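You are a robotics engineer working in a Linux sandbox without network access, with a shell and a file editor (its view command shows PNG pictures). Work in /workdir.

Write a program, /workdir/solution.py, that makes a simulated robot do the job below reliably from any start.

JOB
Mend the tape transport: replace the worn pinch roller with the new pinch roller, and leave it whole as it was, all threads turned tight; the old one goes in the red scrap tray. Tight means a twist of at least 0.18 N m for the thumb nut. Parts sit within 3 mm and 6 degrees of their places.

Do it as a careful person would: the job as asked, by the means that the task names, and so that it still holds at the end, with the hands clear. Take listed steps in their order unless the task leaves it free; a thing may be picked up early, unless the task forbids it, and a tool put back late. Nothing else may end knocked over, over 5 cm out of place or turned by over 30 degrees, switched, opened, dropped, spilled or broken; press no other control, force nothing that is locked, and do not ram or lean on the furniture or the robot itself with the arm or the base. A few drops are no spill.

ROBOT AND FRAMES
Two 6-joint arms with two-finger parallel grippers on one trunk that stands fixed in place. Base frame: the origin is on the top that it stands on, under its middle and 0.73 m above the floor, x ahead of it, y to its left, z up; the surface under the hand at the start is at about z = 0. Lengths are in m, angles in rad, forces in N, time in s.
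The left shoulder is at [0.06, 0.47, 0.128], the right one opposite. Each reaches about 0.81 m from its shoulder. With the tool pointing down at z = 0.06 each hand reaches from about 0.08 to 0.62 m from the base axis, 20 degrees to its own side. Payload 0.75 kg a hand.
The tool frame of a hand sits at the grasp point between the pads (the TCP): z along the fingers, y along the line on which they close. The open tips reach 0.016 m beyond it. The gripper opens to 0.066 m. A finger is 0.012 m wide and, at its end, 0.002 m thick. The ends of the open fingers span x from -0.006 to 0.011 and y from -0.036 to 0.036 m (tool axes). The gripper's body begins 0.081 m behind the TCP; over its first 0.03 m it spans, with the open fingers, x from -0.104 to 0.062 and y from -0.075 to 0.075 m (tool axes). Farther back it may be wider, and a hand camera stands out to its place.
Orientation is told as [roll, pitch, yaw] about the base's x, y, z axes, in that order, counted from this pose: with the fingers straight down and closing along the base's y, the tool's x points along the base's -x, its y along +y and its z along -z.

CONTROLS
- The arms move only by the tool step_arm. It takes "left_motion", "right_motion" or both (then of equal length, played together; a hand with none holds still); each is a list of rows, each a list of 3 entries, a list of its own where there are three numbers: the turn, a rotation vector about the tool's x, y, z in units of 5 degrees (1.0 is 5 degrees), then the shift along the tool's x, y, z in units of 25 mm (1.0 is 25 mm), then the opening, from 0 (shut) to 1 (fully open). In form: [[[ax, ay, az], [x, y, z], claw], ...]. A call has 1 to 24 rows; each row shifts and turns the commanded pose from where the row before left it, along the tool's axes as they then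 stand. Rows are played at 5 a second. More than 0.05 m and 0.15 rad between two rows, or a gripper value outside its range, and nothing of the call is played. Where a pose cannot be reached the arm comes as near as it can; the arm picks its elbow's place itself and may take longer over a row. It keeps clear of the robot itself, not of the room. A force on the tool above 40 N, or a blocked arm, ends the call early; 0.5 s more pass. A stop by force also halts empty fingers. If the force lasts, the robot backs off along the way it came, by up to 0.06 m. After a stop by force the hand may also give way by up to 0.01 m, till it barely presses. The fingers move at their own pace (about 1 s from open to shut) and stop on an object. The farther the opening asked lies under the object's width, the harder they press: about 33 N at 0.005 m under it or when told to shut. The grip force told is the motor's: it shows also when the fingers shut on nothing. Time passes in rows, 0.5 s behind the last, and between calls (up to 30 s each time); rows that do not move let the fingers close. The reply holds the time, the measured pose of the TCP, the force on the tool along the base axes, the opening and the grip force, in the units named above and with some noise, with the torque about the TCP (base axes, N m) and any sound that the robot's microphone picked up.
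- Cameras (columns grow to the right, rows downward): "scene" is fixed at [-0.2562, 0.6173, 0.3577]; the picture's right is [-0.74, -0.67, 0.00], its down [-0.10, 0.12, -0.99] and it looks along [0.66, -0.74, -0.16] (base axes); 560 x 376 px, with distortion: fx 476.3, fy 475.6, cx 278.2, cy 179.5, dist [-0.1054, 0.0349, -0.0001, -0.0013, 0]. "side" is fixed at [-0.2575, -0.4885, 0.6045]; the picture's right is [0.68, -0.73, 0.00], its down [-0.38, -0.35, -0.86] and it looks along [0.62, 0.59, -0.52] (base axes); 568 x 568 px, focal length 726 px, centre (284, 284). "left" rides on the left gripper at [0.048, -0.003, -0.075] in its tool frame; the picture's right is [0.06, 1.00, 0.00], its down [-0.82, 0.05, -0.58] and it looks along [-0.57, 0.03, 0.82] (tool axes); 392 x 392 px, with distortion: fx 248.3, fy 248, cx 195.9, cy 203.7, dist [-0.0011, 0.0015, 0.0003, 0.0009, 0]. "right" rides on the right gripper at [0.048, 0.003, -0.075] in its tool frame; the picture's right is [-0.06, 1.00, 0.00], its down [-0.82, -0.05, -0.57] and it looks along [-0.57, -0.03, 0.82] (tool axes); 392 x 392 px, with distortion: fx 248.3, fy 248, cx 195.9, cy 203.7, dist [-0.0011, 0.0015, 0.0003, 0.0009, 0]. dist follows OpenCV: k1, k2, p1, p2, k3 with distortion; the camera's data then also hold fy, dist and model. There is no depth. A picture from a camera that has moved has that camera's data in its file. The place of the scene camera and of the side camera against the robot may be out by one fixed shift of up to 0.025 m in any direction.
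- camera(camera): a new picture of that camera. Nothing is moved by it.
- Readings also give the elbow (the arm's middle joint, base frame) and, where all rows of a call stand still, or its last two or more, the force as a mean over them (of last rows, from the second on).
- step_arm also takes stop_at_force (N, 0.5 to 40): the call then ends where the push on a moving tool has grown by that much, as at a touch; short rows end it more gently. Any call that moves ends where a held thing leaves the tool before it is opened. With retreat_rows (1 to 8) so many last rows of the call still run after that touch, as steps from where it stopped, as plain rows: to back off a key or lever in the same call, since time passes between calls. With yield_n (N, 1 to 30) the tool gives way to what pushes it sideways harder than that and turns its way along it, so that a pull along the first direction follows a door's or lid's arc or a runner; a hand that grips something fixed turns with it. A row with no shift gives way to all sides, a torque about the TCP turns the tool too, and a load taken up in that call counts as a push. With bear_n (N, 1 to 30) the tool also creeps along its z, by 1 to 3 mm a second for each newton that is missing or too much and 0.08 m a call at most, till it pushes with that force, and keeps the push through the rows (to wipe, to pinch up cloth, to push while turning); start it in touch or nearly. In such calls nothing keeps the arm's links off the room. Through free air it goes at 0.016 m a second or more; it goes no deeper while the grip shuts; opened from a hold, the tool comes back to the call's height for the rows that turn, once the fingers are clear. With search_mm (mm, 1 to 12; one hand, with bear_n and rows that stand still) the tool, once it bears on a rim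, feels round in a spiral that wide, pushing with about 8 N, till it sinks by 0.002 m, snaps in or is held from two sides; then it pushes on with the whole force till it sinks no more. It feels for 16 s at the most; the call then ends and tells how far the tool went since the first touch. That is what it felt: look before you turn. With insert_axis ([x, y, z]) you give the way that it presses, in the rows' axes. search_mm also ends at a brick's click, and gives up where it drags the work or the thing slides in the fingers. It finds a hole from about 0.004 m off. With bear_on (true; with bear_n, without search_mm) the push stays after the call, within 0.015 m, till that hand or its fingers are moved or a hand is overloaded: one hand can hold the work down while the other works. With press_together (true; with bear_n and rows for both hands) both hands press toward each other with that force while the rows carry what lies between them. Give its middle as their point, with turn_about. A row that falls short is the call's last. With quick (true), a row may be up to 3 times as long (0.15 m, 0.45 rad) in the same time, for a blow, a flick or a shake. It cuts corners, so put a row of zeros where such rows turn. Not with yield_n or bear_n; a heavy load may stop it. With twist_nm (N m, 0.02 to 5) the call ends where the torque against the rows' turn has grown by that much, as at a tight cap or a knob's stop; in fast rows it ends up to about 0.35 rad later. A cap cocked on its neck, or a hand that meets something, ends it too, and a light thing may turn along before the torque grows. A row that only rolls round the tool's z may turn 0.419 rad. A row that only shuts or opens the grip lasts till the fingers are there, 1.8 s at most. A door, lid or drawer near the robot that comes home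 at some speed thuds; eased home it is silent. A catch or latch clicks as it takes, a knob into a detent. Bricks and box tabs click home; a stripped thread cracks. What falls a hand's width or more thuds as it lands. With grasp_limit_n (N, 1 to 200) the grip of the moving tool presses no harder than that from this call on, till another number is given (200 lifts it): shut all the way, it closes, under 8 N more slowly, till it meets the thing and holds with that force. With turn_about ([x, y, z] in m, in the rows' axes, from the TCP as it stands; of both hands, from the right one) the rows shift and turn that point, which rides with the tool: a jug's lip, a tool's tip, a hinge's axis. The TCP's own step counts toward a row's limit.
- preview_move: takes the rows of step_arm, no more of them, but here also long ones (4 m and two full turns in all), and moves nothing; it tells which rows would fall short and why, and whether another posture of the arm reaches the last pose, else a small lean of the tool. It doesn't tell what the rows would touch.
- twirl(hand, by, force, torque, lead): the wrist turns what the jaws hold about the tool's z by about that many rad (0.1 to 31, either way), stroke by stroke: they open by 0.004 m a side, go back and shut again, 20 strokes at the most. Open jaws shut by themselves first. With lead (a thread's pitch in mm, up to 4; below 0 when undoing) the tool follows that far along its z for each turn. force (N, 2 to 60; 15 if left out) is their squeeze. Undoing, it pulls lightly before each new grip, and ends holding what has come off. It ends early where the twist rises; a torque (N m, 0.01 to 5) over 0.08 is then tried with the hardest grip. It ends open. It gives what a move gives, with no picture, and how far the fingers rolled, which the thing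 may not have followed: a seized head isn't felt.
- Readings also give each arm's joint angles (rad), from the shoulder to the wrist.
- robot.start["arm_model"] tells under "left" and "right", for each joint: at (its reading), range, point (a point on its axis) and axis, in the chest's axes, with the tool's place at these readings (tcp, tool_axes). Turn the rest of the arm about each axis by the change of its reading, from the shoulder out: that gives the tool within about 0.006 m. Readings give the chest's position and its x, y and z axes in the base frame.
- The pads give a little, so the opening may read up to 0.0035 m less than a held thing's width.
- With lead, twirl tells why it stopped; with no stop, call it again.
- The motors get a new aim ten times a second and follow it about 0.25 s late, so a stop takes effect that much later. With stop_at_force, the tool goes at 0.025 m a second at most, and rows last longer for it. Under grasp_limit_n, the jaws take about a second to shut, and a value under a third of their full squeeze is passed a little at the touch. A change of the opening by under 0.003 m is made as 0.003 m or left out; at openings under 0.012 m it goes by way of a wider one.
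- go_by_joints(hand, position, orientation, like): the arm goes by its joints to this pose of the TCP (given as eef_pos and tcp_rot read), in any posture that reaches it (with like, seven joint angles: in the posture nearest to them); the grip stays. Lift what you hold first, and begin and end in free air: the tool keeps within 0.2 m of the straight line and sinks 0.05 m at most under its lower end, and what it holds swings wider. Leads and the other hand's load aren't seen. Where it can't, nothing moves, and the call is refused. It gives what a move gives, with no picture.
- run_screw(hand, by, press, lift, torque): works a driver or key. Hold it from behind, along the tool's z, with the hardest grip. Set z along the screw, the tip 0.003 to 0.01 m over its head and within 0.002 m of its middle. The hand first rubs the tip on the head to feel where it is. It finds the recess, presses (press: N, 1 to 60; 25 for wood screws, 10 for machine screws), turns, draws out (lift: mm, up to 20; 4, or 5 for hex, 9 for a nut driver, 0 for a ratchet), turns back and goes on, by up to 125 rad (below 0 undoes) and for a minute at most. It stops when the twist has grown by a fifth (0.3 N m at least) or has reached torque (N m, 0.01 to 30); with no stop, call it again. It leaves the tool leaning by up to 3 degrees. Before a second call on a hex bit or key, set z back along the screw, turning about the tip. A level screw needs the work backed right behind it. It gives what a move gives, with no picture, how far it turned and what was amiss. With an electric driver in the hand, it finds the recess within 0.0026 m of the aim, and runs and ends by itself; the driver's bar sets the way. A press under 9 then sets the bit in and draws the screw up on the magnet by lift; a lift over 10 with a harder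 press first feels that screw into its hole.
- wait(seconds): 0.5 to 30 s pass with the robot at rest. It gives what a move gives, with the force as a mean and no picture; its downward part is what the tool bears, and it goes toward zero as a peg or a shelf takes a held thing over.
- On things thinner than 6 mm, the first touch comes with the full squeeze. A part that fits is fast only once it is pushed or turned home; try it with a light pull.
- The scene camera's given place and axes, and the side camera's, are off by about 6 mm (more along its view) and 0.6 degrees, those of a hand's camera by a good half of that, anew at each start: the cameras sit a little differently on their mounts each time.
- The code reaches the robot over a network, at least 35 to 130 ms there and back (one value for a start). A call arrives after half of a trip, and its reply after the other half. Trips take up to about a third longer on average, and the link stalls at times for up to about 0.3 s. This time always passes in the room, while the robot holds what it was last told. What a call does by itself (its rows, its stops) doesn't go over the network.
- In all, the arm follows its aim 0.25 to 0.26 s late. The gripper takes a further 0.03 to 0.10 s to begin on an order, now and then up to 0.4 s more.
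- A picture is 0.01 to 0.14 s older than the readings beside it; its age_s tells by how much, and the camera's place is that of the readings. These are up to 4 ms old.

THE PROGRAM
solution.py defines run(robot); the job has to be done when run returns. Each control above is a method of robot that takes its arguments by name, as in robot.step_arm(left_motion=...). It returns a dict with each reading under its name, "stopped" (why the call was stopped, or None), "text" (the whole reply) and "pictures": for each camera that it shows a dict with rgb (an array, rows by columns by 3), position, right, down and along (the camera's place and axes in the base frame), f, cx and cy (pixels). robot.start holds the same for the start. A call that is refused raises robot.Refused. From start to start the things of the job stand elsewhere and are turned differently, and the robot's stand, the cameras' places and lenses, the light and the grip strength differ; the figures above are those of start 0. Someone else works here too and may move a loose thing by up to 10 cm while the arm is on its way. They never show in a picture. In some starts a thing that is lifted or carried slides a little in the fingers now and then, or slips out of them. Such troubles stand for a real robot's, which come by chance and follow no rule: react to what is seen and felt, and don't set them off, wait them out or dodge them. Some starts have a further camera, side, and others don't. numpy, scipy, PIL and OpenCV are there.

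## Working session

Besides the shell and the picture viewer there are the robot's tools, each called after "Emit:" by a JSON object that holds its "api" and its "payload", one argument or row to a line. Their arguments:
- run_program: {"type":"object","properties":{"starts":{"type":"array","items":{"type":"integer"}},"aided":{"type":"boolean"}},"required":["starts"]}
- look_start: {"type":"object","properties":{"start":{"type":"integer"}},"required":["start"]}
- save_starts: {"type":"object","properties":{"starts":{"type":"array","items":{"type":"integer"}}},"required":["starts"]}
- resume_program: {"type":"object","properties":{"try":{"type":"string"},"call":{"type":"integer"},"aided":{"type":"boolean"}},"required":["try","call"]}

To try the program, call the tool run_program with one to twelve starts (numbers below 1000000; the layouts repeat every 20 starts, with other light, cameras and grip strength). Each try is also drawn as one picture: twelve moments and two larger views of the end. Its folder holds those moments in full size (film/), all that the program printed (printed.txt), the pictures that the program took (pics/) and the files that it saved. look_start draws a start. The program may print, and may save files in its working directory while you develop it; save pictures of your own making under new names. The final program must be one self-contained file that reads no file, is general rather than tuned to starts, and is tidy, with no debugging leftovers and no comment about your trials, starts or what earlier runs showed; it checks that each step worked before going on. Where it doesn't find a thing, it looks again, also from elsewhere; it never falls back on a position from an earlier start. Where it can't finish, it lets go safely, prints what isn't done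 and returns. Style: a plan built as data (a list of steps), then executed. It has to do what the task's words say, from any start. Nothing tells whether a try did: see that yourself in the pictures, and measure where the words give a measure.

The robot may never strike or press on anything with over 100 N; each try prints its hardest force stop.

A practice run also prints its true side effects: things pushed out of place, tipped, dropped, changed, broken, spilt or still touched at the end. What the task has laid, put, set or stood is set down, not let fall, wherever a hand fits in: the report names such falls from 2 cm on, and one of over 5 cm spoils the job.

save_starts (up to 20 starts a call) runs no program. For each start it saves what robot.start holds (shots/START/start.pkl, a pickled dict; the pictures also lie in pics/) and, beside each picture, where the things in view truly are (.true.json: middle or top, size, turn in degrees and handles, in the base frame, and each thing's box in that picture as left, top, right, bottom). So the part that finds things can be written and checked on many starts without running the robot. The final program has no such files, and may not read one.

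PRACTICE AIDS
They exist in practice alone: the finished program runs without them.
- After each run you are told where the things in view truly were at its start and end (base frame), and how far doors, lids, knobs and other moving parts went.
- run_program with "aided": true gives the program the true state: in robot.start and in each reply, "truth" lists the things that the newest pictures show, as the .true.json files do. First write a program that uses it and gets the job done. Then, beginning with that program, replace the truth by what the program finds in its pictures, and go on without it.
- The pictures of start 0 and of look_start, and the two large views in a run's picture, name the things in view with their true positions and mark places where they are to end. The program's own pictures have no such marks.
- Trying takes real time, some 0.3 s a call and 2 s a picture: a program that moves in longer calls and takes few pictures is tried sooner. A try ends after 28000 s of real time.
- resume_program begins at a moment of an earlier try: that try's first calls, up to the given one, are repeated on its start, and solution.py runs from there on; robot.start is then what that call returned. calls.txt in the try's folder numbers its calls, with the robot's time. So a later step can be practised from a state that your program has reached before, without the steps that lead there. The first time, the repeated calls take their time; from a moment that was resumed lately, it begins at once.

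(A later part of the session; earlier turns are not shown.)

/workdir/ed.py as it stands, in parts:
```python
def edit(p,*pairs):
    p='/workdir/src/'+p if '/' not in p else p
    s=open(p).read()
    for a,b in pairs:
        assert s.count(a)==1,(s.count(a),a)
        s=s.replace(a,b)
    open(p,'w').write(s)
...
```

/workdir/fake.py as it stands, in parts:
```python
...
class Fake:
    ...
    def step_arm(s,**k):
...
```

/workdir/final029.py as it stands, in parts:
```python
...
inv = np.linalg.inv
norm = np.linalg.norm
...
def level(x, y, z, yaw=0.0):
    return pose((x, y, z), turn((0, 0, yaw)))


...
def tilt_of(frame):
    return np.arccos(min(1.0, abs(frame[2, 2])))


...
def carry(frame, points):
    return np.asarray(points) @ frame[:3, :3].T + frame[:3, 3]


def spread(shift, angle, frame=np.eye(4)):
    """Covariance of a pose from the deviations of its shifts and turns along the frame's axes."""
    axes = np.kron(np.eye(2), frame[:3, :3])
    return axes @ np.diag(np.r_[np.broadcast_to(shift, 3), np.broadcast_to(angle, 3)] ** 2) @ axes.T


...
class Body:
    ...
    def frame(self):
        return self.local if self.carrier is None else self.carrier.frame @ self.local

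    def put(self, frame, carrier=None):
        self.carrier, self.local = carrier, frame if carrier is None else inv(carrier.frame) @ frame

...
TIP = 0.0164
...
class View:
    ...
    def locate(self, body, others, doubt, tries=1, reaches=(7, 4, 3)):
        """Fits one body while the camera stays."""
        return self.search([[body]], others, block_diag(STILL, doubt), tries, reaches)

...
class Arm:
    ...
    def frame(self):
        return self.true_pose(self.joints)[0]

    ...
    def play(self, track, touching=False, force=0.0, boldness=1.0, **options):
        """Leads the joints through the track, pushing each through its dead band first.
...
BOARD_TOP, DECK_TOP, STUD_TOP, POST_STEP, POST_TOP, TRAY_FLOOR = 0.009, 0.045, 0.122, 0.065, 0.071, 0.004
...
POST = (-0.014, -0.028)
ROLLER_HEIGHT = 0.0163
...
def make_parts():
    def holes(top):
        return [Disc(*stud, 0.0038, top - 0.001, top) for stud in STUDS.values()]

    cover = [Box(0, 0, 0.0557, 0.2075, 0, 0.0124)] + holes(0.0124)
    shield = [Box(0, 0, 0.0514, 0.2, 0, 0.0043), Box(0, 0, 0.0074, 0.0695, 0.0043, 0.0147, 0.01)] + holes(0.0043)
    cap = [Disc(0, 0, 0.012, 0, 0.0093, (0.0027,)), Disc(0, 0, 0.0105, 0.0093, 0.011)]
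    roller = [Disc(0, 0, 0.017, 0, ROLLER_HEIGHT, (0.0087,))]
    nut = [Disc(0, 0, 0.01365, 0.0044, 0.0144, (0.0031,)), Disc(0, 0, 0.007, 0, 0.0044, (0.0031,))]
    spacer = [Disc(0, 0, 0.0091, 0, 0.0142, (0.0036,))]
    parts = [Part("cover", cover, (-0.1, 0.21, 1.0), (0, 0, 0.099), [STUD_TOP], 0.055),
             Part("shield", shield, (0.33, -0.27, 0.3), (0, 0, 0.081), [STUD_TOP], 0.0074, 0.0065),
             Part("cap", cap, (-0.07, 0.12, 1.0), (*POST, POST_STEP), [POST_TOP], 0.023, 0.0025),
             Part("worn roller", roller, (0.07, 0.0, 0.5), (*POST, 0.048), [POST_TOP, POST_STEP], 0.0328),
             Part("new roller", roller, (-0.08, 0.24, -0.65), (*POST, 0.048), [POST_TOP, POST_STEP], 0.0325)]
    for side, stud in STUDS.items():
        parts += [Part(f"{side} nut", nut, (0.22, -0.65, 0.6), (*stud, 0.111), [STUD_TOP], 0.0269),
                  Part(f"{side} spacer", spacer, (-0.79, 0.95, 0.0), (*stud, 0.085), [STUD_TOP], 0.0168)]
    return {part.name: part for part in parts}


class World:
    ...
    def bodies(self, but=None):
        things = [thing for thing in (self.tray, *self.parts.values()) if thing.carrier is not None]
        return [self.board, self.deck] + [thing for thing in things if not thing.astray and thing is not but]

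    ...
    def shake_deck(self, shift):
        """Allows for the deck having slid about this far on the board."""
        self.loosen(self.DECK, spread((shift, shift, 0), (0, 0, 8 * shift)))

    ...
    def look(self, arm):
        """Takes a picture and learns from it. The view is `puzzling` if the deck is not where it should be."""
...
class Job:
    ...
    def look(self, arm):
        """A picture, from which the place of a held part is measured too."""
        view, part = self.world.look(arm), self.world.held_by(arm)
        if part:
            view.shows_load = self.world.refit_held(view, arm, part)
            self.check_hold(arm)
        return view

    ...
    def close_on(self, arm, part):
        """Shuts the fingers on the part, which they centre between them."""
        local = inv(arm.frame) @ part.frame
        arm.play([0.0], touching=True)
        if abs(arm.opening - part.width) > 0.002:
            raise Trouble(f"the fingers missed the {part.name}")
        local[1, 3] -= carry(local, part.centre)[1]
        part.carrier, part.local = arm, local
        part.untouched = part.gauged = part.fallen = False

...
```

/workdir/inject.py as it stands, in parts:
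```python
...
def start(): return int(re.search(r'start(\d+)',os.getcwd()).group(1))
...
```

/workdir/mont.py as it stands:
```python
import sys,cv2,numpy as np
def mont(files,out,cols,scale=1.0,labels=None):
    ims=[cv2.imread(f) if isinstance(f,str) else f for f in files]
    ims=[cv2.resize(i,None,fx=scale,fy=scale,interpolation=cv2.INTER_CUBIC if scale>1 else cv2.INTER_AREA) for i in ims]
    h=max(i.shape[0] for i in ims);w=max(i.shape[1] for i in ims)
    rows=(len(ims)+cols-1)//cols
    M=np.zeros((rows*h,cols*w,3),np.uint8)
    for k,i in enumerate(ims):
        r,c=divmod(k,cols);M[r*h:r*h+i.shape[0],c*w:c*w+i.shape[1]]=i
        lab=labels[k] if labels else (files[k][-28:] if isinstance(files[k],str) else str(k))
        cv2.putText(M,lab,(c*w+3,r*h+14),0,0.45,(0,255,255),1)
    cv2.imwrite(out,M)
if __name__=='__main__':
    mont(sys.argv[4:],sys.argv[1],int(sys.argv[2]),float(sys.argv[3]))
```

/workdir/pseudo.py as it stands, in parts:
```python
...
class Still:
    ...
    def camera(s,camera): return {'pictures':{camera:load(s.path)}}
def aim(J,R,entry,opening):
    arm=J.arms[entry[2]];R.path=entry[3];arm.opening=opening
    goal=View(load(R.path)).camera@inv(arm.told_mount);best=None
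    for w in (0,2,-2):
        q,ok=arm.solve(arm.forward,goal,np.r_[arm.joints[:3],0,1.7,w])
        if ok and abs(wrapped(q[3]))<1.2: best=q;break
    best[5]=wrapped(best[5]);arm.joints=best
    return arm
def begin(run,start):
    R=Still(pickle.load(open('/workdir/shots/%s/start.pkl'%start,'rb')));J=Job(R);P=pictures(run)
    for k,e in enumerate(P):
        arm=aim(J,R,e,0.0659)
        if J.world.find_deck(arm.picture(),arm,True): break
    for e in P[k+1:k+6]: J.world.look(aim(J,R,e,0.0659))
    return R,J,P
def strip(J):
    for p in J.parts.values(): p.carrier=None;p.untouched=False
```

View /workdir/v/a.png

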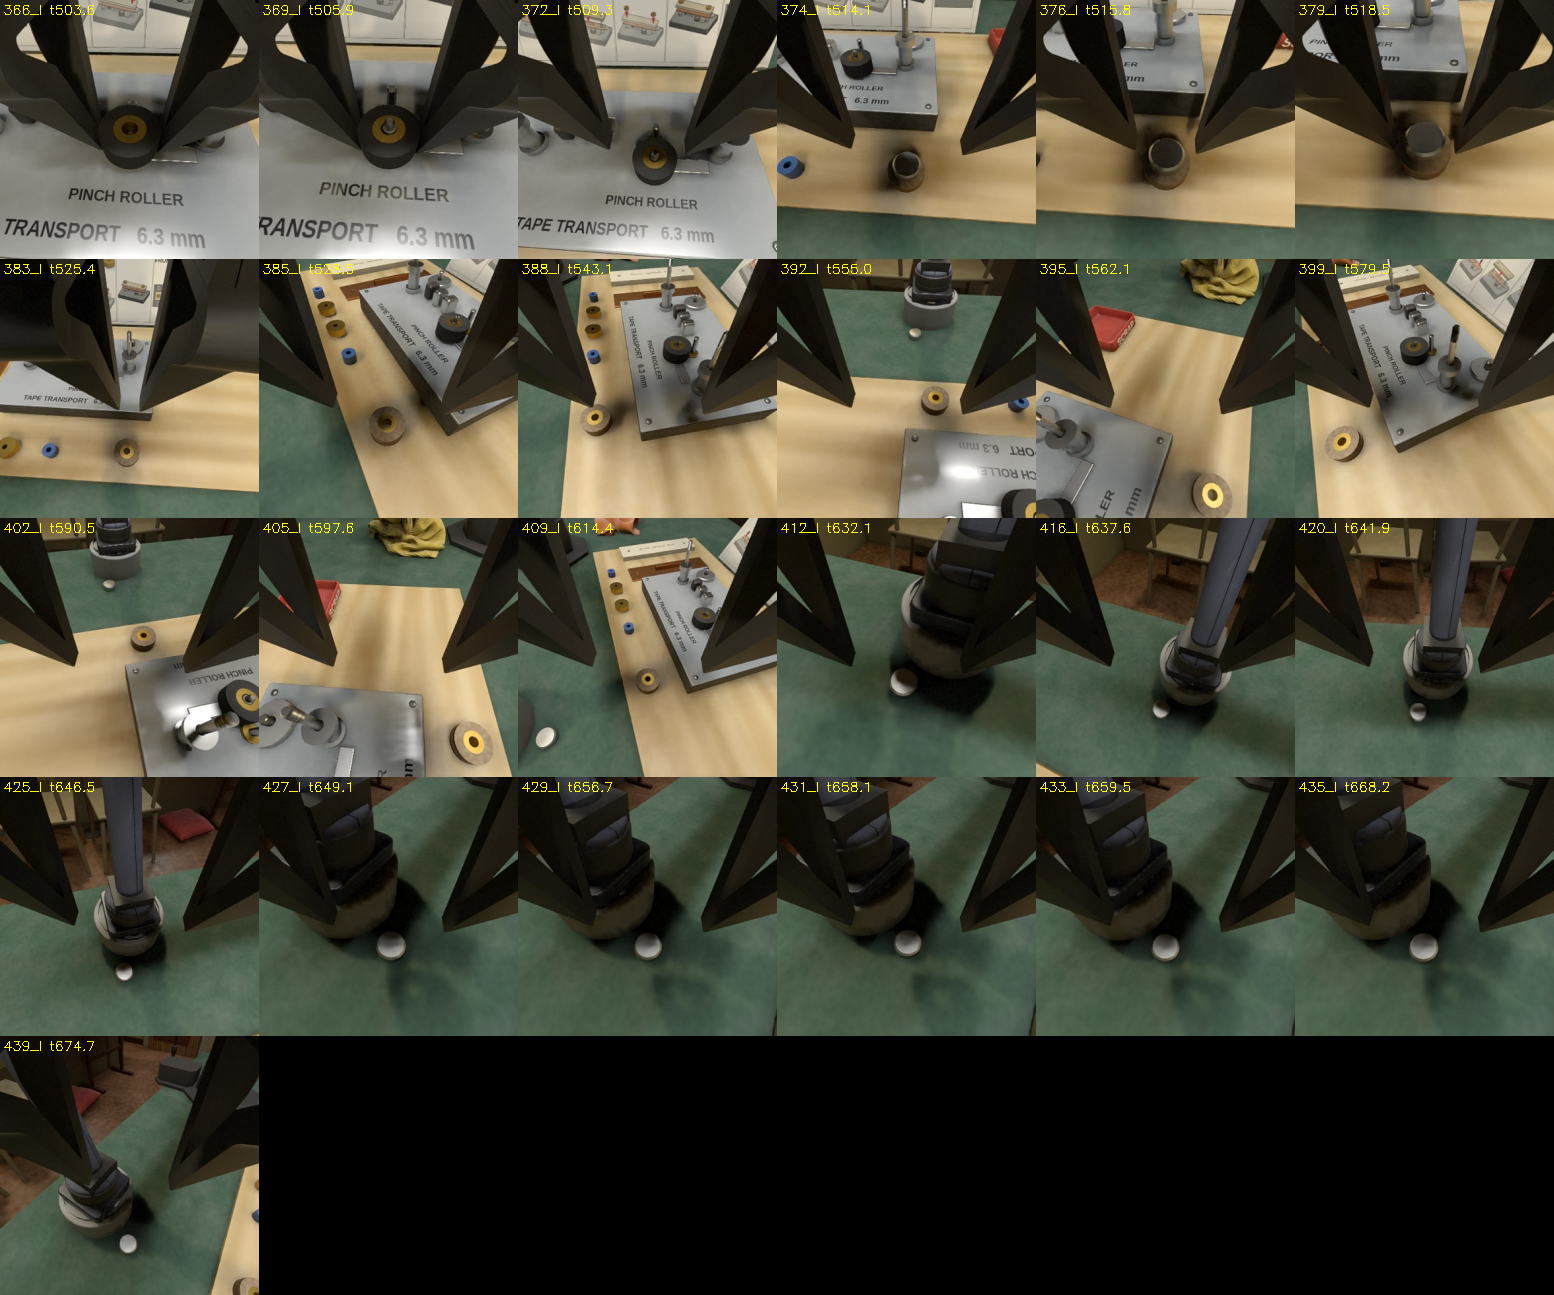

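View /workdir/runs/029_start144/film.png

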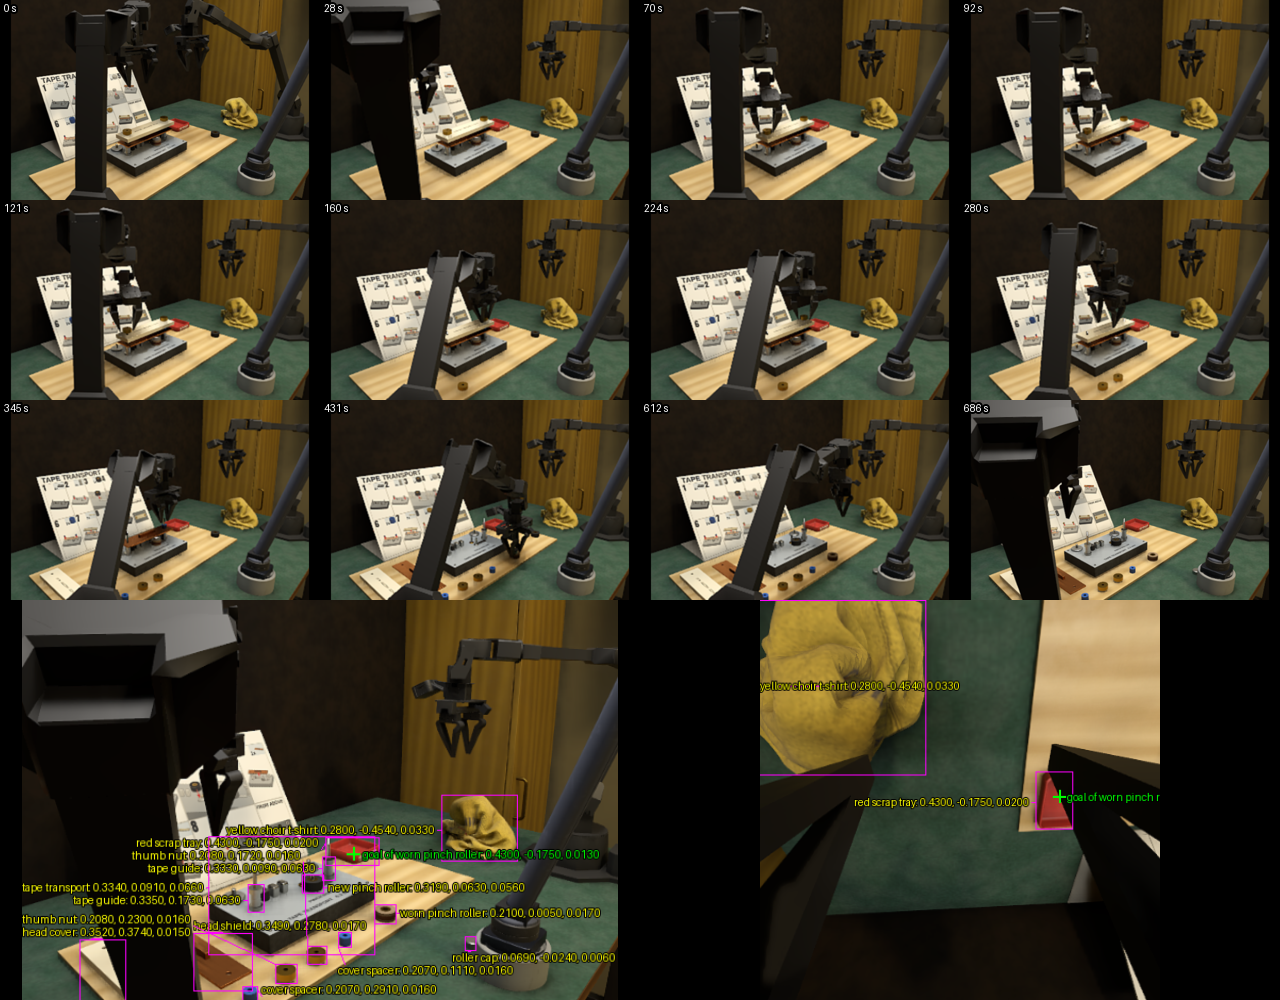

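```bash
cd /workdir && export OMP_NUM_THREADS=1 && cat > t_capgrip.py <<'E'
"""in a pure run: where the cap sat between the open fingers just before they shut on it"""
from pseudo import *
np.set_printoptions(precision=1,suppress=True,linewidth=200)
run=sys.argv[1];R,J,P=begin(run,124);W=J.world;cap,rol,old=[J.parts[n] for n in('cap','new roller','worn roller')]
def at(e):
    try: arm=aim(J,R,e,.03)
    except TypeError: return np.ones(3)
    return (inv(J.deck.frame)@arm.frame)[:3,3]
T=[at(e) for e in P];near=[norm(t[:2]-POST)<.016 and t[2]<.135 for t in T]
k0=[k for k in range(len(P)-1) if near[k] and near[k+1] and T[k][2]<.075 and T[k+1][2]-T[k][2]>.028][-1]
k=[k for k in range(k0+2,len(P)) if T[k][2]<.052][0]
strip(J);W.shake_deck(.003);rol.carrier,rol.local=J.deck,rol.seat
for i in range(k0,k+1): arm=aim(J,R,P[i],.036 if i>k-2 else .066 if i>k0+1 else .045);v=W.look(arm)
best=None
for z in(BOARD_TOP,BOARD_TOP+ROLLER_HEIGHT):
    c=carry(arm.frame,(.003,0,TIP));cap.put(level(c[0],c[1],J.board.frame[2,3]+z),J.board)
    f=v.locate(cap,W.bodies(cap),spread((.004,.004,.0005),(.003,.003,.001)),20)
    if best is None or f.merit>best[0].merit: best=f,z
f,z=best
print(run,P[k][:3],'floor %.0f'%(z*1e3),'cap in tool',(inv(arm.frame)@f.frames[1])[:3,3]*1e3,'%.2f/%d'%(f.support,len(f.hits)),'tool tilt %.1f'%np.degrees(tilt_of(arm.frame)),'calls since last picture',P[k+1][0]-P[k][0],'mount',(arm.mount-arm.told_mount)[:3,3]*1e3,flush=True)
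im=cv2.imread(P[k][3])[::-1,::-1][150:310,116:276];cv2.imwrite('/tmp/cg_%s.png'%run,np.uint8(255*(im/255.)**.6))
E
time (ls runs | grep -E '^(029|023)' | xargs -P2 -n1 python3 t_capgrip.py 2>&1 | grep -E "^0|Error" | sort); python3 mont.py v/a.png 6 1.6 $(ls /tmp/cg_029*.png); grep -hE "INJECT grip|touch|TROUBLE" <(sed -n '/INJECT grip/,/held cap/p' runs/015_start2[68]/log.txt) | cut -c1-130 | head -40
```

```text
023_start124 (371, 578.0, 'left') floor 25 cap in tool [ 3.  -0.2 18.9] 0.81/80 tool tilt 0.2 calls since last picture 3 mount [-1.7 -1.5  4.7]
023_start125 (348, 545.3, 'left') floor 25 cap in tool [ 4.   0.8 19.7] 0.81/80 tool tilt 0.4 calls since last picture 10 mount [ 1.2 -0.7  0.2]
023_start126 (342, 533.7, 'left') floor 25 cap in tool [ 3.7 -0.6 17.6] 0.86/80 tool tilt 0.3 calls since last picture 4 mount [ 0.1 -1.9  2.7]
023_start127 (353, 547.3, 'left') floor 25 cap in tool [ 3.6 -1.4 17.7] 0.90/80 tool tilt 0.4 calls since last picture 4 mount [-0.3 -1.1  2.2]
023_start128 (317, 522.2, 'left') floor 25 cap in tool [ 2.6 -0.4 18.4] 0.93/80 tool tilt 0.3 calls since last picture 3 mount [ 0.1 -0.4  0.6]
023_start129 (344, 529.2, 'left') floor 25 cap in tool [ 1.8 -0.2 18.8] 0.93/80 tool tilt 0.5 calls since last picture 10 mount [2.2 3.9 1.4]
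023_start130 (392, 589.1, 'left') floor 25 cap in tool [ 2.8 -0.3 18.2] 0.74/80 tool tilt 0.1 calls since last picture 3 mount [ 4.7  0.4 -0.2]
023_start131 (336, 518.1, 'left') floor 25 cap in tool [ 3.8  0.6 19. ] 0.90/80 tool tilt 0.5 calls since last picture 3 mount [ 0.2 -3.6  1.6]
023_start136 (346, 555.0, 'left') floor 25 cap in tool [ 3.2  0.5 18.8] 0.78/80 tool tilt 0.3 calls since last picture 3 mount [ 1.5  1.1 -2.2]
023_start138 (343, 525.6, 'left') floor 25 cap in tool [ 2.8 -0.7 18.1] 0.79/80 tool tilt 0.3 calls since last picture 3 mount [ 7.3 -0.4 -5.9]
023_start139 (333, 505.3, 'left') floor 25 cap in tool [ 2.4 -0.3 19.4] 0.82/80 tool tilt 0.1 calls since last picture 3 mount [ 4.6 -1.8 -1.1]
023_start142 (335, 531.4, 'left') floor 25 cap in tool [ 4.7  2.6 18.7] 0.85/80 tool tilt 0.5 calls since last picture 10 mount [ 0.6  1.7 -0.3]
029_start132 (363, 548.9, 'left') floor 25 cap in tool [ 2.4 -1.5 18.2] 0.81/80 tool tilt 0.5 calls since last picture 6 mount [ 0.5 -0.1 -0.7]
029_start133 (320, 504.3, 'left') floor 25 cap in tool [ 1.4 -2.9 18.2] 0.79/80 tool tilt 0.6 calls since last picture 10 mount [ 2.9  2.9 -2.2]
029_start134 (368, 558.2, 'left') floor 25 cap in tool [ 1.7 -1.  16. ] 0.84/80 tool tilt 0.0 calls since last picture 10 mount [-3.4 -2.2  0.4]
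029_start135 (411, 622.9, 'left') floor 25 cap in tool [ 2.2  0.6 19.3] 0.90/80 tool tilt 0.4 calls since last picture 5 mount [-5.3  3.3  7.7]
029_start137 (396, 606.2, 'left') floor 25 cap in tool [ 2.5 -0.6 19.3] 0.84/80 tool tilt 0.3 calls since last picture 7 mount [-5.2  3.4  2. ]
029_start140 (421, 624.5, 'left') floor 25 cap in tool [ 3.3 -0.6 20. ] 0.78/80 tool tilt 0.2 calls since last picture 3 mount [2.5 2.1 0.8]
029_start141 (360, 548.4, 'left') floor 25 cap in tool [ 3.6 -0.3 18.5] 0.85/80 tool tilt 0.1 calls since last picture 8 mount [-2.9  1.4  2.6]
029_start143 (327, 511.7, 'left') floor 25 cap in tool [ 3.4  2.8 18. ] 0.76/79 tool tilt 0.9 calls since last picture 6 mount [-3.2 -1.1  1.8]
029_start144 (336, 518.5, 'left') floor 25 cap in tool [ 2.7  0.  20.3] 0.90/80 tool tilt 0.4 calls since last picture 4 mount [3.9 0.8 1. ]
029_start145 (323, 494.5, 'left') floor 25 cap in tool [ 3.4  0.6 19. ] 0.86/80 tool tilt 0.2 calls since last picture 4 mount [-3.8  2.5  6.6]
029_start147 (338, 520.8, 'left') floor 25 cap in tool [ 3.   0.2 19. ] 0.90/80 tool tilt 0.5 calls since last picture 3 mount [-3.4  2.8  2. ]
029_start158 (368, 564.3, 'left') floor 25 cap in tool [ 1.8 -0.3 19.1] 0.81/80 tool tilt 0.4 calls since last picture 5 mount [-1.7  1.   1.9]
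c330 t511    INJECT grip 1.5 3 0 [ 2.9 -0.4 18.3]
c331 t513    touch True tool [-122.3  -90.7   42.2] F 0.7 -5.7 9.3 open 22.9
c333 t514    touch True tool [-121.9  -91.1   41.8] F 2.2 -8.2 7.8 open 35.8
c335 t516    INJECT grip 2.5 3 0 [ 3.3 -0.5 18.9]
c336 t517    touch True tool [-122.8  -87.6   45.1] F 5.9 -18.3 -0.7 open 22.8
c338 t518    touch True tool [-122.7  -86.7   45.4] F -1.4 2.7 -5.5 open 35.8
c344 t523    INJECT grip 3.5 3 0 [ 3.5  0.  20.5]
c345 t524    touch True tool [-123.8  -88.4   44.3] F -3.2 14.1 0.0 open 22.9
c347 t525    touch True tool [-123.4  -89.6   44. ] F 1.9 -6.1 4.3 open 35.8
c353 t530    INJECT grip 4.5 3 0 [ 2.3  0.2 18.5]
c354 t531    touch True tool [-123.9  -89.6   42.8] F 1.0 -3.8 0.5 open 22.9
c356 t532    touch True tool [-123.8  -89.6   42.7] F 4.7 -11.4 -1.7 open 36.0
c360 t535    INJECT grip 5.5 3 0 [ 3.6 -0.4 21.7]
c361 t536    touch True tool [-122.7  -89.    45.3] F -1.3 3.3 4.2 open 22.9
c363 t538    touch True tool [-122.5  -90.1   44.9] F 1.0 -6.1 3.2 open 35.8
c369 t542    INJECT grip 6.5 3 0 [ 3.   0.2 24. ]
c370 t543    touch True tool [-123.   -89.8   47.9] F -3.1 8.8 1.0 open 22.6
c372 t545    touch True tool [-123.6  -90.    47.8] F -2.9 8.4 1.8 open 35.5
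c374 t546    INJECT grip 7.5 3 0 [ 2.7  0.6 23.9]
c375 t547    touch True tool [-122.6  -89.6   47.6] F 0.9 -2.6 5.5 open 22.6
c377 t548    touch True tool [-122.2  -88.8   47.2] F 1.2 -5.5 4.2 open 35.5
c389 t560      touch True tool [-121.7  -90.9   43.2] F 0.6 -2.7 1.9 open 22.9
c322 t494    INJECT grip 2.5 3 2 [ 2.8 -2.3 18.6]
c323 t495    touch True tool [-122.7 -139.4   44.4] F 0.9 -1.8 0.6 open 23.0
c325 t496    touch True tool [-123.1 -140.3   45.1] F 3.8 -14.6 -2.1 open 35.9
c329 t499    INJECT grip 2.5 3 -3 [ 2.7  2.5 18.6]
c330 t500    touch True tool [-123.6 -140.4   42.4] F -3.3 11.1 0.6 open 23.0
c332 t502    touch True tool [-124.  -140.2   42.7] F -2.8 8.3 1.2 open 35.9
c338 t506    INJECT grip 2.5 1 0 [ 0.6 -0.5 20.6]
c339 t507    touch True tool [-125.1 -140.7   45.3] F 2.1 -6.7 6.2 open 23.0
c341 t509    touch True tool [-125.1 -140.8   45.3] F -1.9 6.3 0.5 open 35.9
c346 t512    INJECT grip 2.5 5 0 [ 5.5  0.3 19.3]
c347 t514    touch True tool [-120.8 -139.9   44.3] F -1.5 7.5 3.0 open 23.0
c349 t515    touch True tool [-121.4 -139.8   44.3] F -1.0 1.1 2.1 open 35.9
c357 t520    INJECT grip 2.5 -1 0 [-0.9 -0.2 18.7]
c358 t521    touch True tool [-126.7 -141.3   44.4] F 0.6 -4.9 -0.4 open 23.0
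c360 t523    touch True tool [-126.8 -141.3   45. ] F 2.8 -7.2 -2.8 open 35.9
c371 t530    INJECT grip 2.5 7 0 [ 7.4  0.1 18.6]
c372 t531    touch True tool [-118.3 -142.9   44.1] F 0.9 -0.8 4.2 open 23.0
c374 t533    touch True tool [-118.5 -143.    44.3] F -2.2 7.7 -0.8 open 35.9
real	2m19.714s
user	4m13.110s
sys	0m8.381s
```

View /workdir/v/a.png

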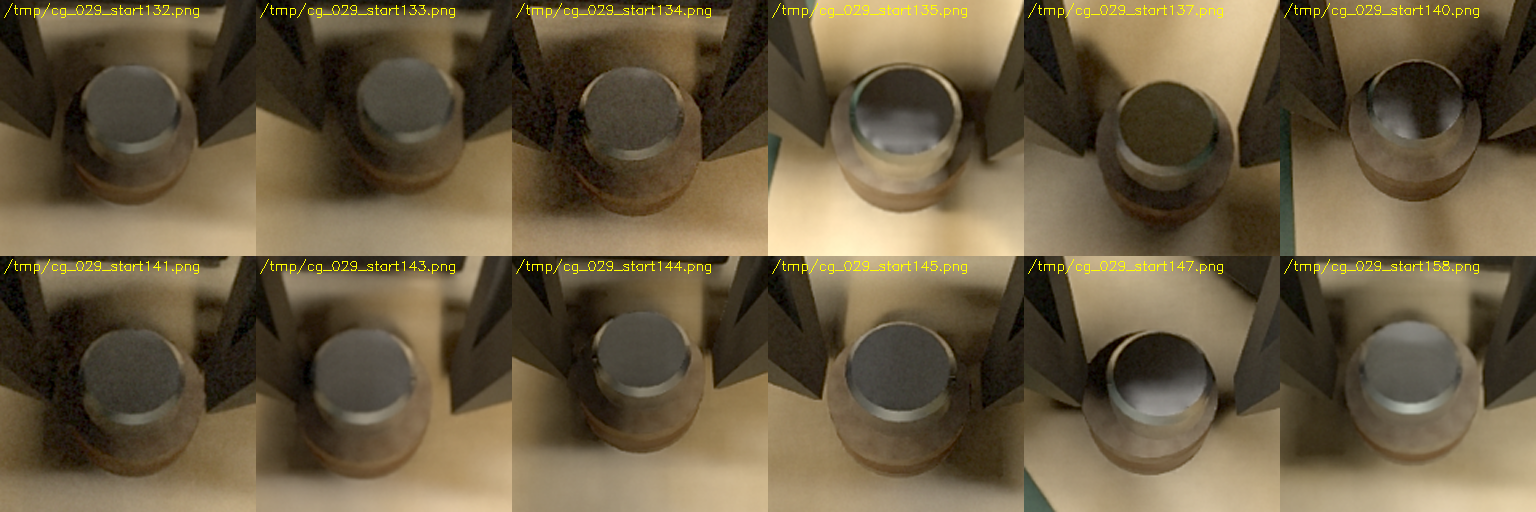

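```bash
cd /workdir; cat > exp144.py <<'E'
"""resume of 029_start144 at call 336 (open fingers round the cap): ways of shutting them"""
Z=[0,0,0]
def row(width,shift=Z): return [Z,[s/.025 for s in shift],width/.066]
def show(robot,tag,r):
    T=robot.camera(camera='left')['truth']
    f=lambda n:[(t['centre'],t['foot_top_z'][0],t['yaw'],t['tilt']) for t in T if t['name']==n]
    print(tag,r['left_eef_pos'],'F',r['left_contact_force'],'w',r['left_gripper_width'],'g',r['left_grip_force'],'cap',f('roller cap'),'roller',f('worn pinch roller'),r.get('stopped') or '')
    return r['left_gripper_width']>.018
E
cat > solution.py <<'E'
import sys;sys.path.insert(0,'/workdir')
from exp144 import *
def run(robot):
    r=robot.start;f=lambda n:[(t['centre'],t['foot_top_z'][0],t['yaw'],t['tilt']) for t in r.get('truth',[]) if t['name']==n]
    print('before',f('roller cap'),f('worn pinch roller'))
    for k in range(4):
        if not show(robot,'shut',robot.step_arm(left_motion=[row(0)])): break
        robot.step_arm(left_motion=[row(.036)])
E
```

```text
(no output)
```

Emit:
{"api": "resume_program", "payload": {
  "try": "029_start144",
  "call": 336,
  "aided": true
}}

```text
start 144: the program ran to its end; ended at 520 s after 2 calls; force stops 0; side effects: none; picture: runs/030_start144/film.png
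truly, at the start (base frame, m): tape guide middle [0.335, 0.172, 0.063], turned -90.0 degrees; tape guide middle [0.335, 0.008, 0.063], turned -90.0 degrees; new pinch roller middle [0.256, -0.208, 0.017], turned 140.0 degrees; roller cap middle [0.321, 0.062, 0.07], turned -90.0 degrees; head shield middle [0.335, 0.09, 0.088], turned -90.0 degrees; head cover middle [0.335, 0.09, 0.105], turned -90.0 degrees; thumb nut middle [0.335, 0.172, 0.118], turned -90.0 degrees; thumb nut middle [0.335, 0.008, 0.118], turned -90.0 degrees; worn pinch roller middle [0.321, 0.062, 0.056], turned -90.0 degrees; scrap top [0.43, -0.175, 0.013], turned -90.0 degrees; tape transport middle [0.335, 0.09, 0.066], turned -90.0 degrees; tape transport work board middle [0.335, 0.09, 0.005], turned -90.0 degrees; red scrap tray middle [0.43, -0.175, 0.02], turned -90.0 degrees; tape transport leaflet middle [0.605, 0.09, 0.133], turned -90.0 degrees
truly, at the end (base frame, m): tape guide middle [0.335, 0.173, 0.063], turned -91.0 degrees; tape guide middle [0.333, 0.009, 0.063], turned -91.0 degrees; new pinch roller middle [0.319, 0.063, 0.056], turned 138.0 degrees; roller cap middle [0.045, 0.037, 0.006], turned 31.0 degrees; head shield middle [0.349, 0.278, 0.017], turned 0.0 degrees; cover spacer middle [0.207, 0.291, 0.016], turned -101.0 degrees; cover spacer middle [0.207, 0.111, 0.016], turned -90.0 degrees; head cover middle [0.352, 0.374, 0.015], turned 0.0 degrees; thumb nut middle [0.208, 0.23, 0.016], turned -74.0 degrees; thumb nut middle [0.208, 0.172, 0.016], turned -27.0 degrees; worn pinch roller middle [0.211, 0.001, 0.017], turned -99.0 degrees; tape transport middle [0.334, 0.091, 0.066], turned -91.0 degrees; tape transport work board middle [0.335, 0.09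, 0.005], turned -90.0 degrees; yellow choir t-shirt middle [0.28, -0.454, 0.033], its own corners (two of the hem, then the upper outer ends) [[0.214, -0.457, 0.002], [0.27, -0.459, 0.001], [0.308, -0.553, 0.001], [0.222, -0.376, 0.006]], the middle of its top edge [0.362, -0.46, 0.002], 20% lying open; red scrap tray middle [0.43, -0.175, 0.02], turned -90.0 degrees; tape transport leaflet middle [0.605, 0.09, 0.133], turned -90.0 degrees
before [([0.21, -0.001, 0.031], 0.025, -91.0, 0)] [([0.21, 0.0, 0.017], 0.009, -93.0, 0)]
shut [0.2163, 0.0055, 0.047] F [2.2, -7.3, 1.5] w 0.0 g 26.0 cap [([0.045, 0.037, 0.006], 0.0, 31.0, 180)] roller [([0.211, 0.001, 0.017], 0.009, -99.0, 0)] stopped in row 1 (left hand): the held thing left the tool; the commanded pose is now the measured one
```

```bash
cd /workdir && cp final029.py solution.py && cmp final029.py solution.py
```

```text
(no output)
```

```bash
cd /workdir && cat > solution.py <<'E'
import sys;sys.path.insert(0,'/workdir')
from exp144 import *
def run(robot):
    for w in (.0215,.0183,.015,0,0):
        if not show(robot,'to %.4f'%w,robot.step_arm(left_motion=[row(w)])): return
    for k in range(5):
        robot.step_arm(left_motion=[row(.036)])
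        if not show(robot,'plain',robot.step_arm(left_motion=[row(0)])): return
E
```

```text
(no output)
```

Emit:
{"api": "resume_program", "payload": {
  "try": "029_start144",
  "call": 336,
  "aided": true
}}

```text
start 144: the program ran to its end; ended at 536 s after 25 calls; force stops 0; side effects: dk cap is still touched; picture: runs/031_start144/film.png
truly, at the start (base frame, m): tape guide middle [0.335, 0.172, 0.063], turned -90.0 degrees; tape guide middle [0.335, 0.008, 0.063], turned -90.0 degrees; new pinch roller middle [0.256, -0.208, 0.017], turned 140.0 degrees; roller cap middle [0.321, 0.062, 0.07], turned -90.0 degrees; head shield middle [0.335, 0.09, 0.088], turned -90.0 degrees; head cover middle [0.335, 0.09, 0.105], turned -90.0 degrees; thumb nut middle [0.335, 0.172, 0.118], turned -90.0 degrees; thumb nut middle [0.335, 0.008, 0.118], turned -90.0 degrees; worn pinch roller middle [0.321, 0.062, 0.056], turned -90.0 degrees; scrap top [0.43, -0.175, 0.013], turned -90.0 degrees; tape transport middle [0.335, 0.09, 0.066], turned -90.0 degrees; tape transport work board middle [0.335, 0.09, 0.005], turned -90.0 degrees; red scrap tray middle [0.43, -0.175, 0.02], turned -90.0 degrees; tape transport leaflet middle [0.605, 0.09, 0.133], turned -90.0 degrees
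truly, at the end (base frame, m): tape guide middle [0.335, 0.173, 0.063], turned -91.0 degrees; tape guide middle [0.333, 0.009, 0.063], turned -91.0 degrees; new pinch roller middle [0.319, 0.063, 0.056], turned 138.0 degrees; roller cap middle [0.21, 0.003, 0.031], turned -91.0 degrees; head shield middle [0.349, 0.278, 0.017], turned 0.0 degrees; cover spacer middle [0.207, 0.291, 0.016], turned -101.0 degrees; cover spacer middle [0.207, 0.111, 0.016], turned -90.0 degrees; head cover middle [0.352, 0.374, 0.015], turned 0.0 degrees; thumb nut middle [0.208, 0.23, 0.016], turned -74.0 degrees; thumb nut middle [0.208, 0.172, 0.016], turned -27.0 degrees; worn pinch roller middle [0.21, 0.0, 0.017], turned -93.0 degrees; scrap top [0.43, -0.175, 0.013], turned -90.0 degrees; tape transport middle [0.334, 0.091, 0.066], turned -91.0 degrees; tape transport work board middle [0.335, 0.09, 0.005], turned -90.0 degrees; yellow choir t-shirt middle [0.28, -0.454, 0.033], its own corners (two of the hem, then the upper outer ends) [[0.214, -0.457, 0.002], [0.27, -0.459, 0.001], [0.308, -0.553, 0.001], [0.222, -0.376, 0.006]], the middle of its top edge [0.362, -0.46, 0.002], 20% lying open; red scrap tray middle [0.43, -0.175, 0.02], turned -90.0 degrees
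to 0.0215 [0.2161, 0.0057, 0.0471] F [-2.8, 7.8, 2.4] w 0.0234 g 15.4 cap [([0.21, 0.0, 0.031], 0.025, -91.0, 0)] roller [([0.21, 0.0, 0.017], 0.009, -93.0, 0)] 
to 0.0183 [0.2161, 0.0057, 0.0471] F [-3.0, 7.1, 2.1] w 0.023 g 32.3 cap [([0.21, 0.0, 0.031], 0.025, -91.0, 0)] roller [([0.21, 0.0, 0.017], 0.009, -93.0, 0)] 
to 0.0150 [0.2162, 0.0057, 0.0471] F [-2.2, 6.8, 3.0] w 0.023 g 31.5 cap [([0.21, 0.0, 0.031], 0.025, -91.0, 0)] roller [([0.21, 0.0, 0.017], 0.009, -93.0, 0)] 
to 0.0000 [0.2162, 0.0057, 0.0471] F [-3.4, 7.0, 3.3] w 0.023 g 32.1 cap [([0.21, 0.0, 0.031], 0.025, -91.0, 0)] roller [([0.21, 0.0, 0.017], 0.009, -93.0, 0)] 
to 0.0000 [0.2162, 0.0056, 0.0471] F [-3.2, 6.5, 2.9] w 0.023 g 31.8 cap [([0.21, 0.0, 0.031], 0.025, -91.0, 0)] roller [([0.21, 0.0, 0.017], 0.009, -93.0, 0)] 
plain [0.2159, 0.0064, 0.047] F [-2.9, 10.8, 0.1] w 0.023 g 33.2 cap [([0.21, 0.001, 0.031], 0.025, -91.0, 0)] roller [([0.21, 0.0, 0.017], 0.009, -93.0, 0)] 
plain [0.2159, 0.0074, 0.0475] F [-3.3, 10.4, 0.3] w 0.023 g 32.8 cap [([0.21, 0.001, 0.031], 0.025, -91.0, 0)] roller [([0.21, 0.0, 0.017], 0.009, -93.0, 0)] 
plain [0.2163, 0.008, 0.0475] F [-4.0, 10.4, -0.7] w 0.023 g 33.5 cap [([0.21, 0.002, 0.031], 0.025, -91.0, 0)] roller [([0.21, 0.0, 0.017], 0.009, -93.0, 0)] 
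plain [0.2163, 0.0087, 0.0475] F [-3.7, 11.4, -0.5] w 0.023 g 32.8 cap [([0.21, 0.003, 0.031], 0.025, -91.0, 0)] roller [([0.21, 0.0, 0.017], 0.009, -93.0, 0)] 
plain [0.2164, 0.0092, 0.0476] F [-2.1, 6.2, 0.1] w 0.023 g 32.6 cap [([0.21, 0.003, 0.031], 0.025, -91.0, 0)] roller [([0.21, 0.0, 0.017], 0.009, -93.0, 0)]
```

```bash
cd /workdir && cp final029.py solution.py && cmp final029.py solution.py
```

```text
(no output)
```

```bash
cd /workdir && cat > solution.py <<'E'
import sys;sys.path.insert(0,'/workdir')
from exp144 import *
def run(robot):
    robot.step_arm(left_motion=[row(.036)]*2)
    show(robot,'pause, plain',robot.step_arm(left_motion=[row(0)]))
E
```

```text
(no output)
```

Emit:
{"api": "resume_program", "payload": {
  "try": "029_start144",
  "call": 336,
  "aided": true
}}

```text
start 144: the program ran to its end; ended at 520 s after 3 calls; force stops 0; side effects: dk cap is still touched; picture: runs/032_start144/film.png
truly, at the start (base frame, m): tape guide middle [0.335, 0.172, 0.063], turned -90.0 degrees; tape guide middle [0.335, 0.008, 0.063], turned -90.0 degrees; new pinch roller middle [0.256, -0.208, 0.017], turned 140.0 degrees; roller cap middle [0.321, 0.062, 0.07], turned -90.0 degrees; head shield middle [0.335, 0.09, 0.088], turned -90.0 degrees; head cover middle [0.335, 0.09, 0.105], turned -90.0 degrees; thumb nut middle [0.335, 0.172, 0.118], turned -90.0 degrees; thumb nut middle [0.335, 0.008, 0.118], turned -90.0 degrees; worn pinch roller middle [0.321, 0.062, 0.056], turned -90.0 degrees; scrap top [0.43, -0.175, 0.013], turned -90.0 degrees; tape transport middle [0.335, 0.09, 0.066], turned -90.0 degrees; tape transport work board middle [0.335, 0.09, 0.005], turned -90.0 degrees; red scrap tray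 middle [0.43, -0.175, 0.02], turned -90.0 degrees; tape transport leaflet middle [0.605, 0.09, 0.133], turned -90.0 degrees
truly, at the end (base frame, m): tape guide middle [0.335, 0.173, 0.063], turned -91.0 degrees; tape guide middle [0.333, 0.009, 0.063], turned -91.0 degrees; new pinch roller middle [0.319, 0.063, 0.056], turned 138.0 degrees; roller cap middle [0.21, 0.0, 0.031], turned -91.0 degrees; head shield middle [0.349, 0.278, 0.017], turned 0.0 degrees; cover spacer middle [0.207, 0.291, 0.016], turned -101.0 degrees; cover spacer middle [0.207, 0.111, 0.016], turned -90.0 degrees; head cover middle [0.352, 0.374, 0.015], turned 0.0 degrees; thumb nut middle [0.208, 0.23, 0.016], turned -74.0 degrees; thumb nut middle [0.208, 0.172, 0.016], turned -27.0 degrees; worn pinch roller middle [0.21, 0.0, 0.017], turned -93.0 degrees; scrap top [0.43, -0.175, 0.013], turned -90.0 degrees; tape transport middle [0.334, 0.091, 0.066], turned -91.0 degrees; tape transport work board middle [0.335, 0.09, 0.005], turned -90.0 degrees; yellow choir t-shirt middle [0.28, -0.454, 0.033], its own corners (two of the hem, then the upper outer ends) [[0.214, -0.457, 0.002], [0.27, -0.459, 0.001], [0.308, -0.553, 0.001], [0.222, -0.376, 0.006]], the middle of its top edge [0.362, -0.46, 0.002], 20% lying open; red scrap tray middle [0.43, -0.175, 0.02], turned -90.0 degrees
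pause, plain [0.2159, 0.006, 0.0467] F [-0.5, -1.6, 6.0] w 0.023 g 32.9 cap [([0.21, 0.0, 0.031], 0.025, -91.0, 0)] roller [([0.21, 0.0, 0.017], 0.009, -93.0, 0)]
```

```bash
cd /workdir && cat > solution.py <<'E'
import sys;sys.path.insert(0,'/workdir')
from exp144 import *
def run(robot):
    r=robot.step_arm(left_motion=[row(.0215),row(0)]);print(r['t']-robot.start.get('t',518.5))
    show(robot,'two rows',r)
E
```

```text
(no output)
```

Emit:
{"api": "resume_program", "payload": {
  "try": "029_start144",
  "call": 336,
  "aided": true
}}

```text
start 144: the program ran to its end; ended at 520 s after 2 calls; force stops 0; side effects: dk cap is still touched; picture: runs/033_start144/film.png
truly, at the start (base frame, m): tape guide middle [0.335, 0.172, 0.063], turned -90.0 degrees; tape guide middle [0.335, 0.008, 0.063], turned -90.0 degrees; new pinch roller middle [0.256, -0.208, 0.017], turned 140.0 degrees; roller cap middle [0.321, 0.062, 0.07], turned -90.0 degrees; head shield middle [0.335, 0.09, 0.088], turned -90.0 degrees; head cover middle [0.335, 0.09, 0.105], turned -90.0 degrees; thumb nut middle [0.335, 0.172, 0.118], turned -90.0 degrees; thumb nut middle [0.335, 0.008, 0.118], turned -90.0 degrees; worn pinch roller middle [0.321, 0.062, 0.056], turned -90.0 degrees; scrap top [0.43, -0.175, 0.013], turned -90.0 degrees; tape transport middle [0.335, 0.09, 0.066], turned -90.0 degrees; tape transport work board middle [0.335, 0.09, 0.005], turned -90.0 degrees; red scrap tray middle [0.43, -0.175, 0.02], turned -90.0 degrees; tape transport leaflet middle [0.605, 0.09, 0.133], turned -90.0 degrees
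truly, at the end (base frame, m): tape guide middle [0.335, 0.173, 0.063], turned -91.0 degrees; tape guide middle [0.333, 0.009, 0.063], turned -91.0 degrees; new pinch roller middle [0.319, 0.063, 0.056], turned 138.0 degrees; roller cap middle [0.21, 0.0, 0.031], turned -91.0 degrees; head shield middle [0.349, 0.278, 0.017], turned 0.0 degrees; cover spacer middle [0.207, 0.291, 0.016], turned -101.0 degrees; cover spacer middle [0.207, 0.111, 0.016], turned -90.0 degrees; head cover middle [0.352, 0.374, 0.015], turned 0.0 degrees; thumb nut middle [0.208, 0.23, 0.016], turned -74.0 degrees; thumb nut middle [0.208, 0.172, 0.016], turned -27.0 degrees; worn pinch roller middle [0.21, 0.0, 0.017], turned -93.0 degrees; scrap top [0.43, -0.175, 0.013], turned -90.0 degrees; tape transport middle [0.334, 0.091, 0.066], turned -91.0 degrees; tape transport work board middle [0.335, 0.09, 0.005], turned -90.0 degrees; yellow choir t-shirt middle [0.28, -0.454, 0.033], its own corners (two of the hem, then the upper outer ends) [[0.214, -0.457, 0.002], [0.27, -0.459, 0.001], [0.308, -0.553, 0.001], [0.222, -0.376, 0.006]], the middle of its top edge [0.362, -0.46, 0.002], 20% lying open; red scrap tray middle [0.43, -0.175, 0.02], turned -90.0 degrees
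1.6000000000000227
two rows [0.2161, 0.0057, 0.0471] F [-2.7, 7.6, 2.5] w 0.023 g 32.3 cap [([0.21, 0.0, 0.031], 0.025, -91.0, 0)] roller [([0.21, 0.0, 0.017], 0.009, -93.0, 0)]
```

```bash
cd /workdir && cp final029.py solution.py && cmp final029.py solution.py
```

```text
(no output)
```

```bash
cd /workdir && export OMP_NUM_THREADS=1 && python3 - <<'E'
from ed import *
edit('src/e_job.py',('''        """Shuts the fingers on the part, which they centre between them."""
        local = inv(arm.frame) @ part.frame
        arm.play([0.0], touching=True)
''','''        """Shuts the fingers on the part, lightly at first so that it settles between them, then firmly."""
        local = inv(arm.frame) @ part.frame
        arm.play([part.width - 0.0015, 0.0], touching=True)
'''))
E
sh build.sh && diff job.py final029.py; timeout 200 python3 sim.py 4 2>&1 | grep -E "False|COLL|LIMIT|Error|^25|^[0-9]+\.[0-9]+ " | cut -c1-200; cp job.py cand034.py; cp job.py solution.py; rm -rf src034; cp -r src src034; awk 'length>120' solution.py | wc -l; cmp solution.py cand034.py
```

```text
1406c1406
<         """Shuts the fingers on the part, lightly at first so that it settles between them, then firmly."""
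---
>         """Shuts the fingers on the part, which they centre between them."""
1408c1408
<         arm.play([part.width - 0.0015, 0.0], touching=True)
---
>         arm.play([0.0], touching=True)
25 clear_hands True t 4 calls 1 pics 0 cpu 0
922.8000000000432 537 168 {'left nut': np.float64(-0.018514554683007455), 'right nut': np.float64(-0.018087014287401938)} {'right nut': np.float64(0.33679833742486676), 'left nut': np.float64(0.343372
0
```

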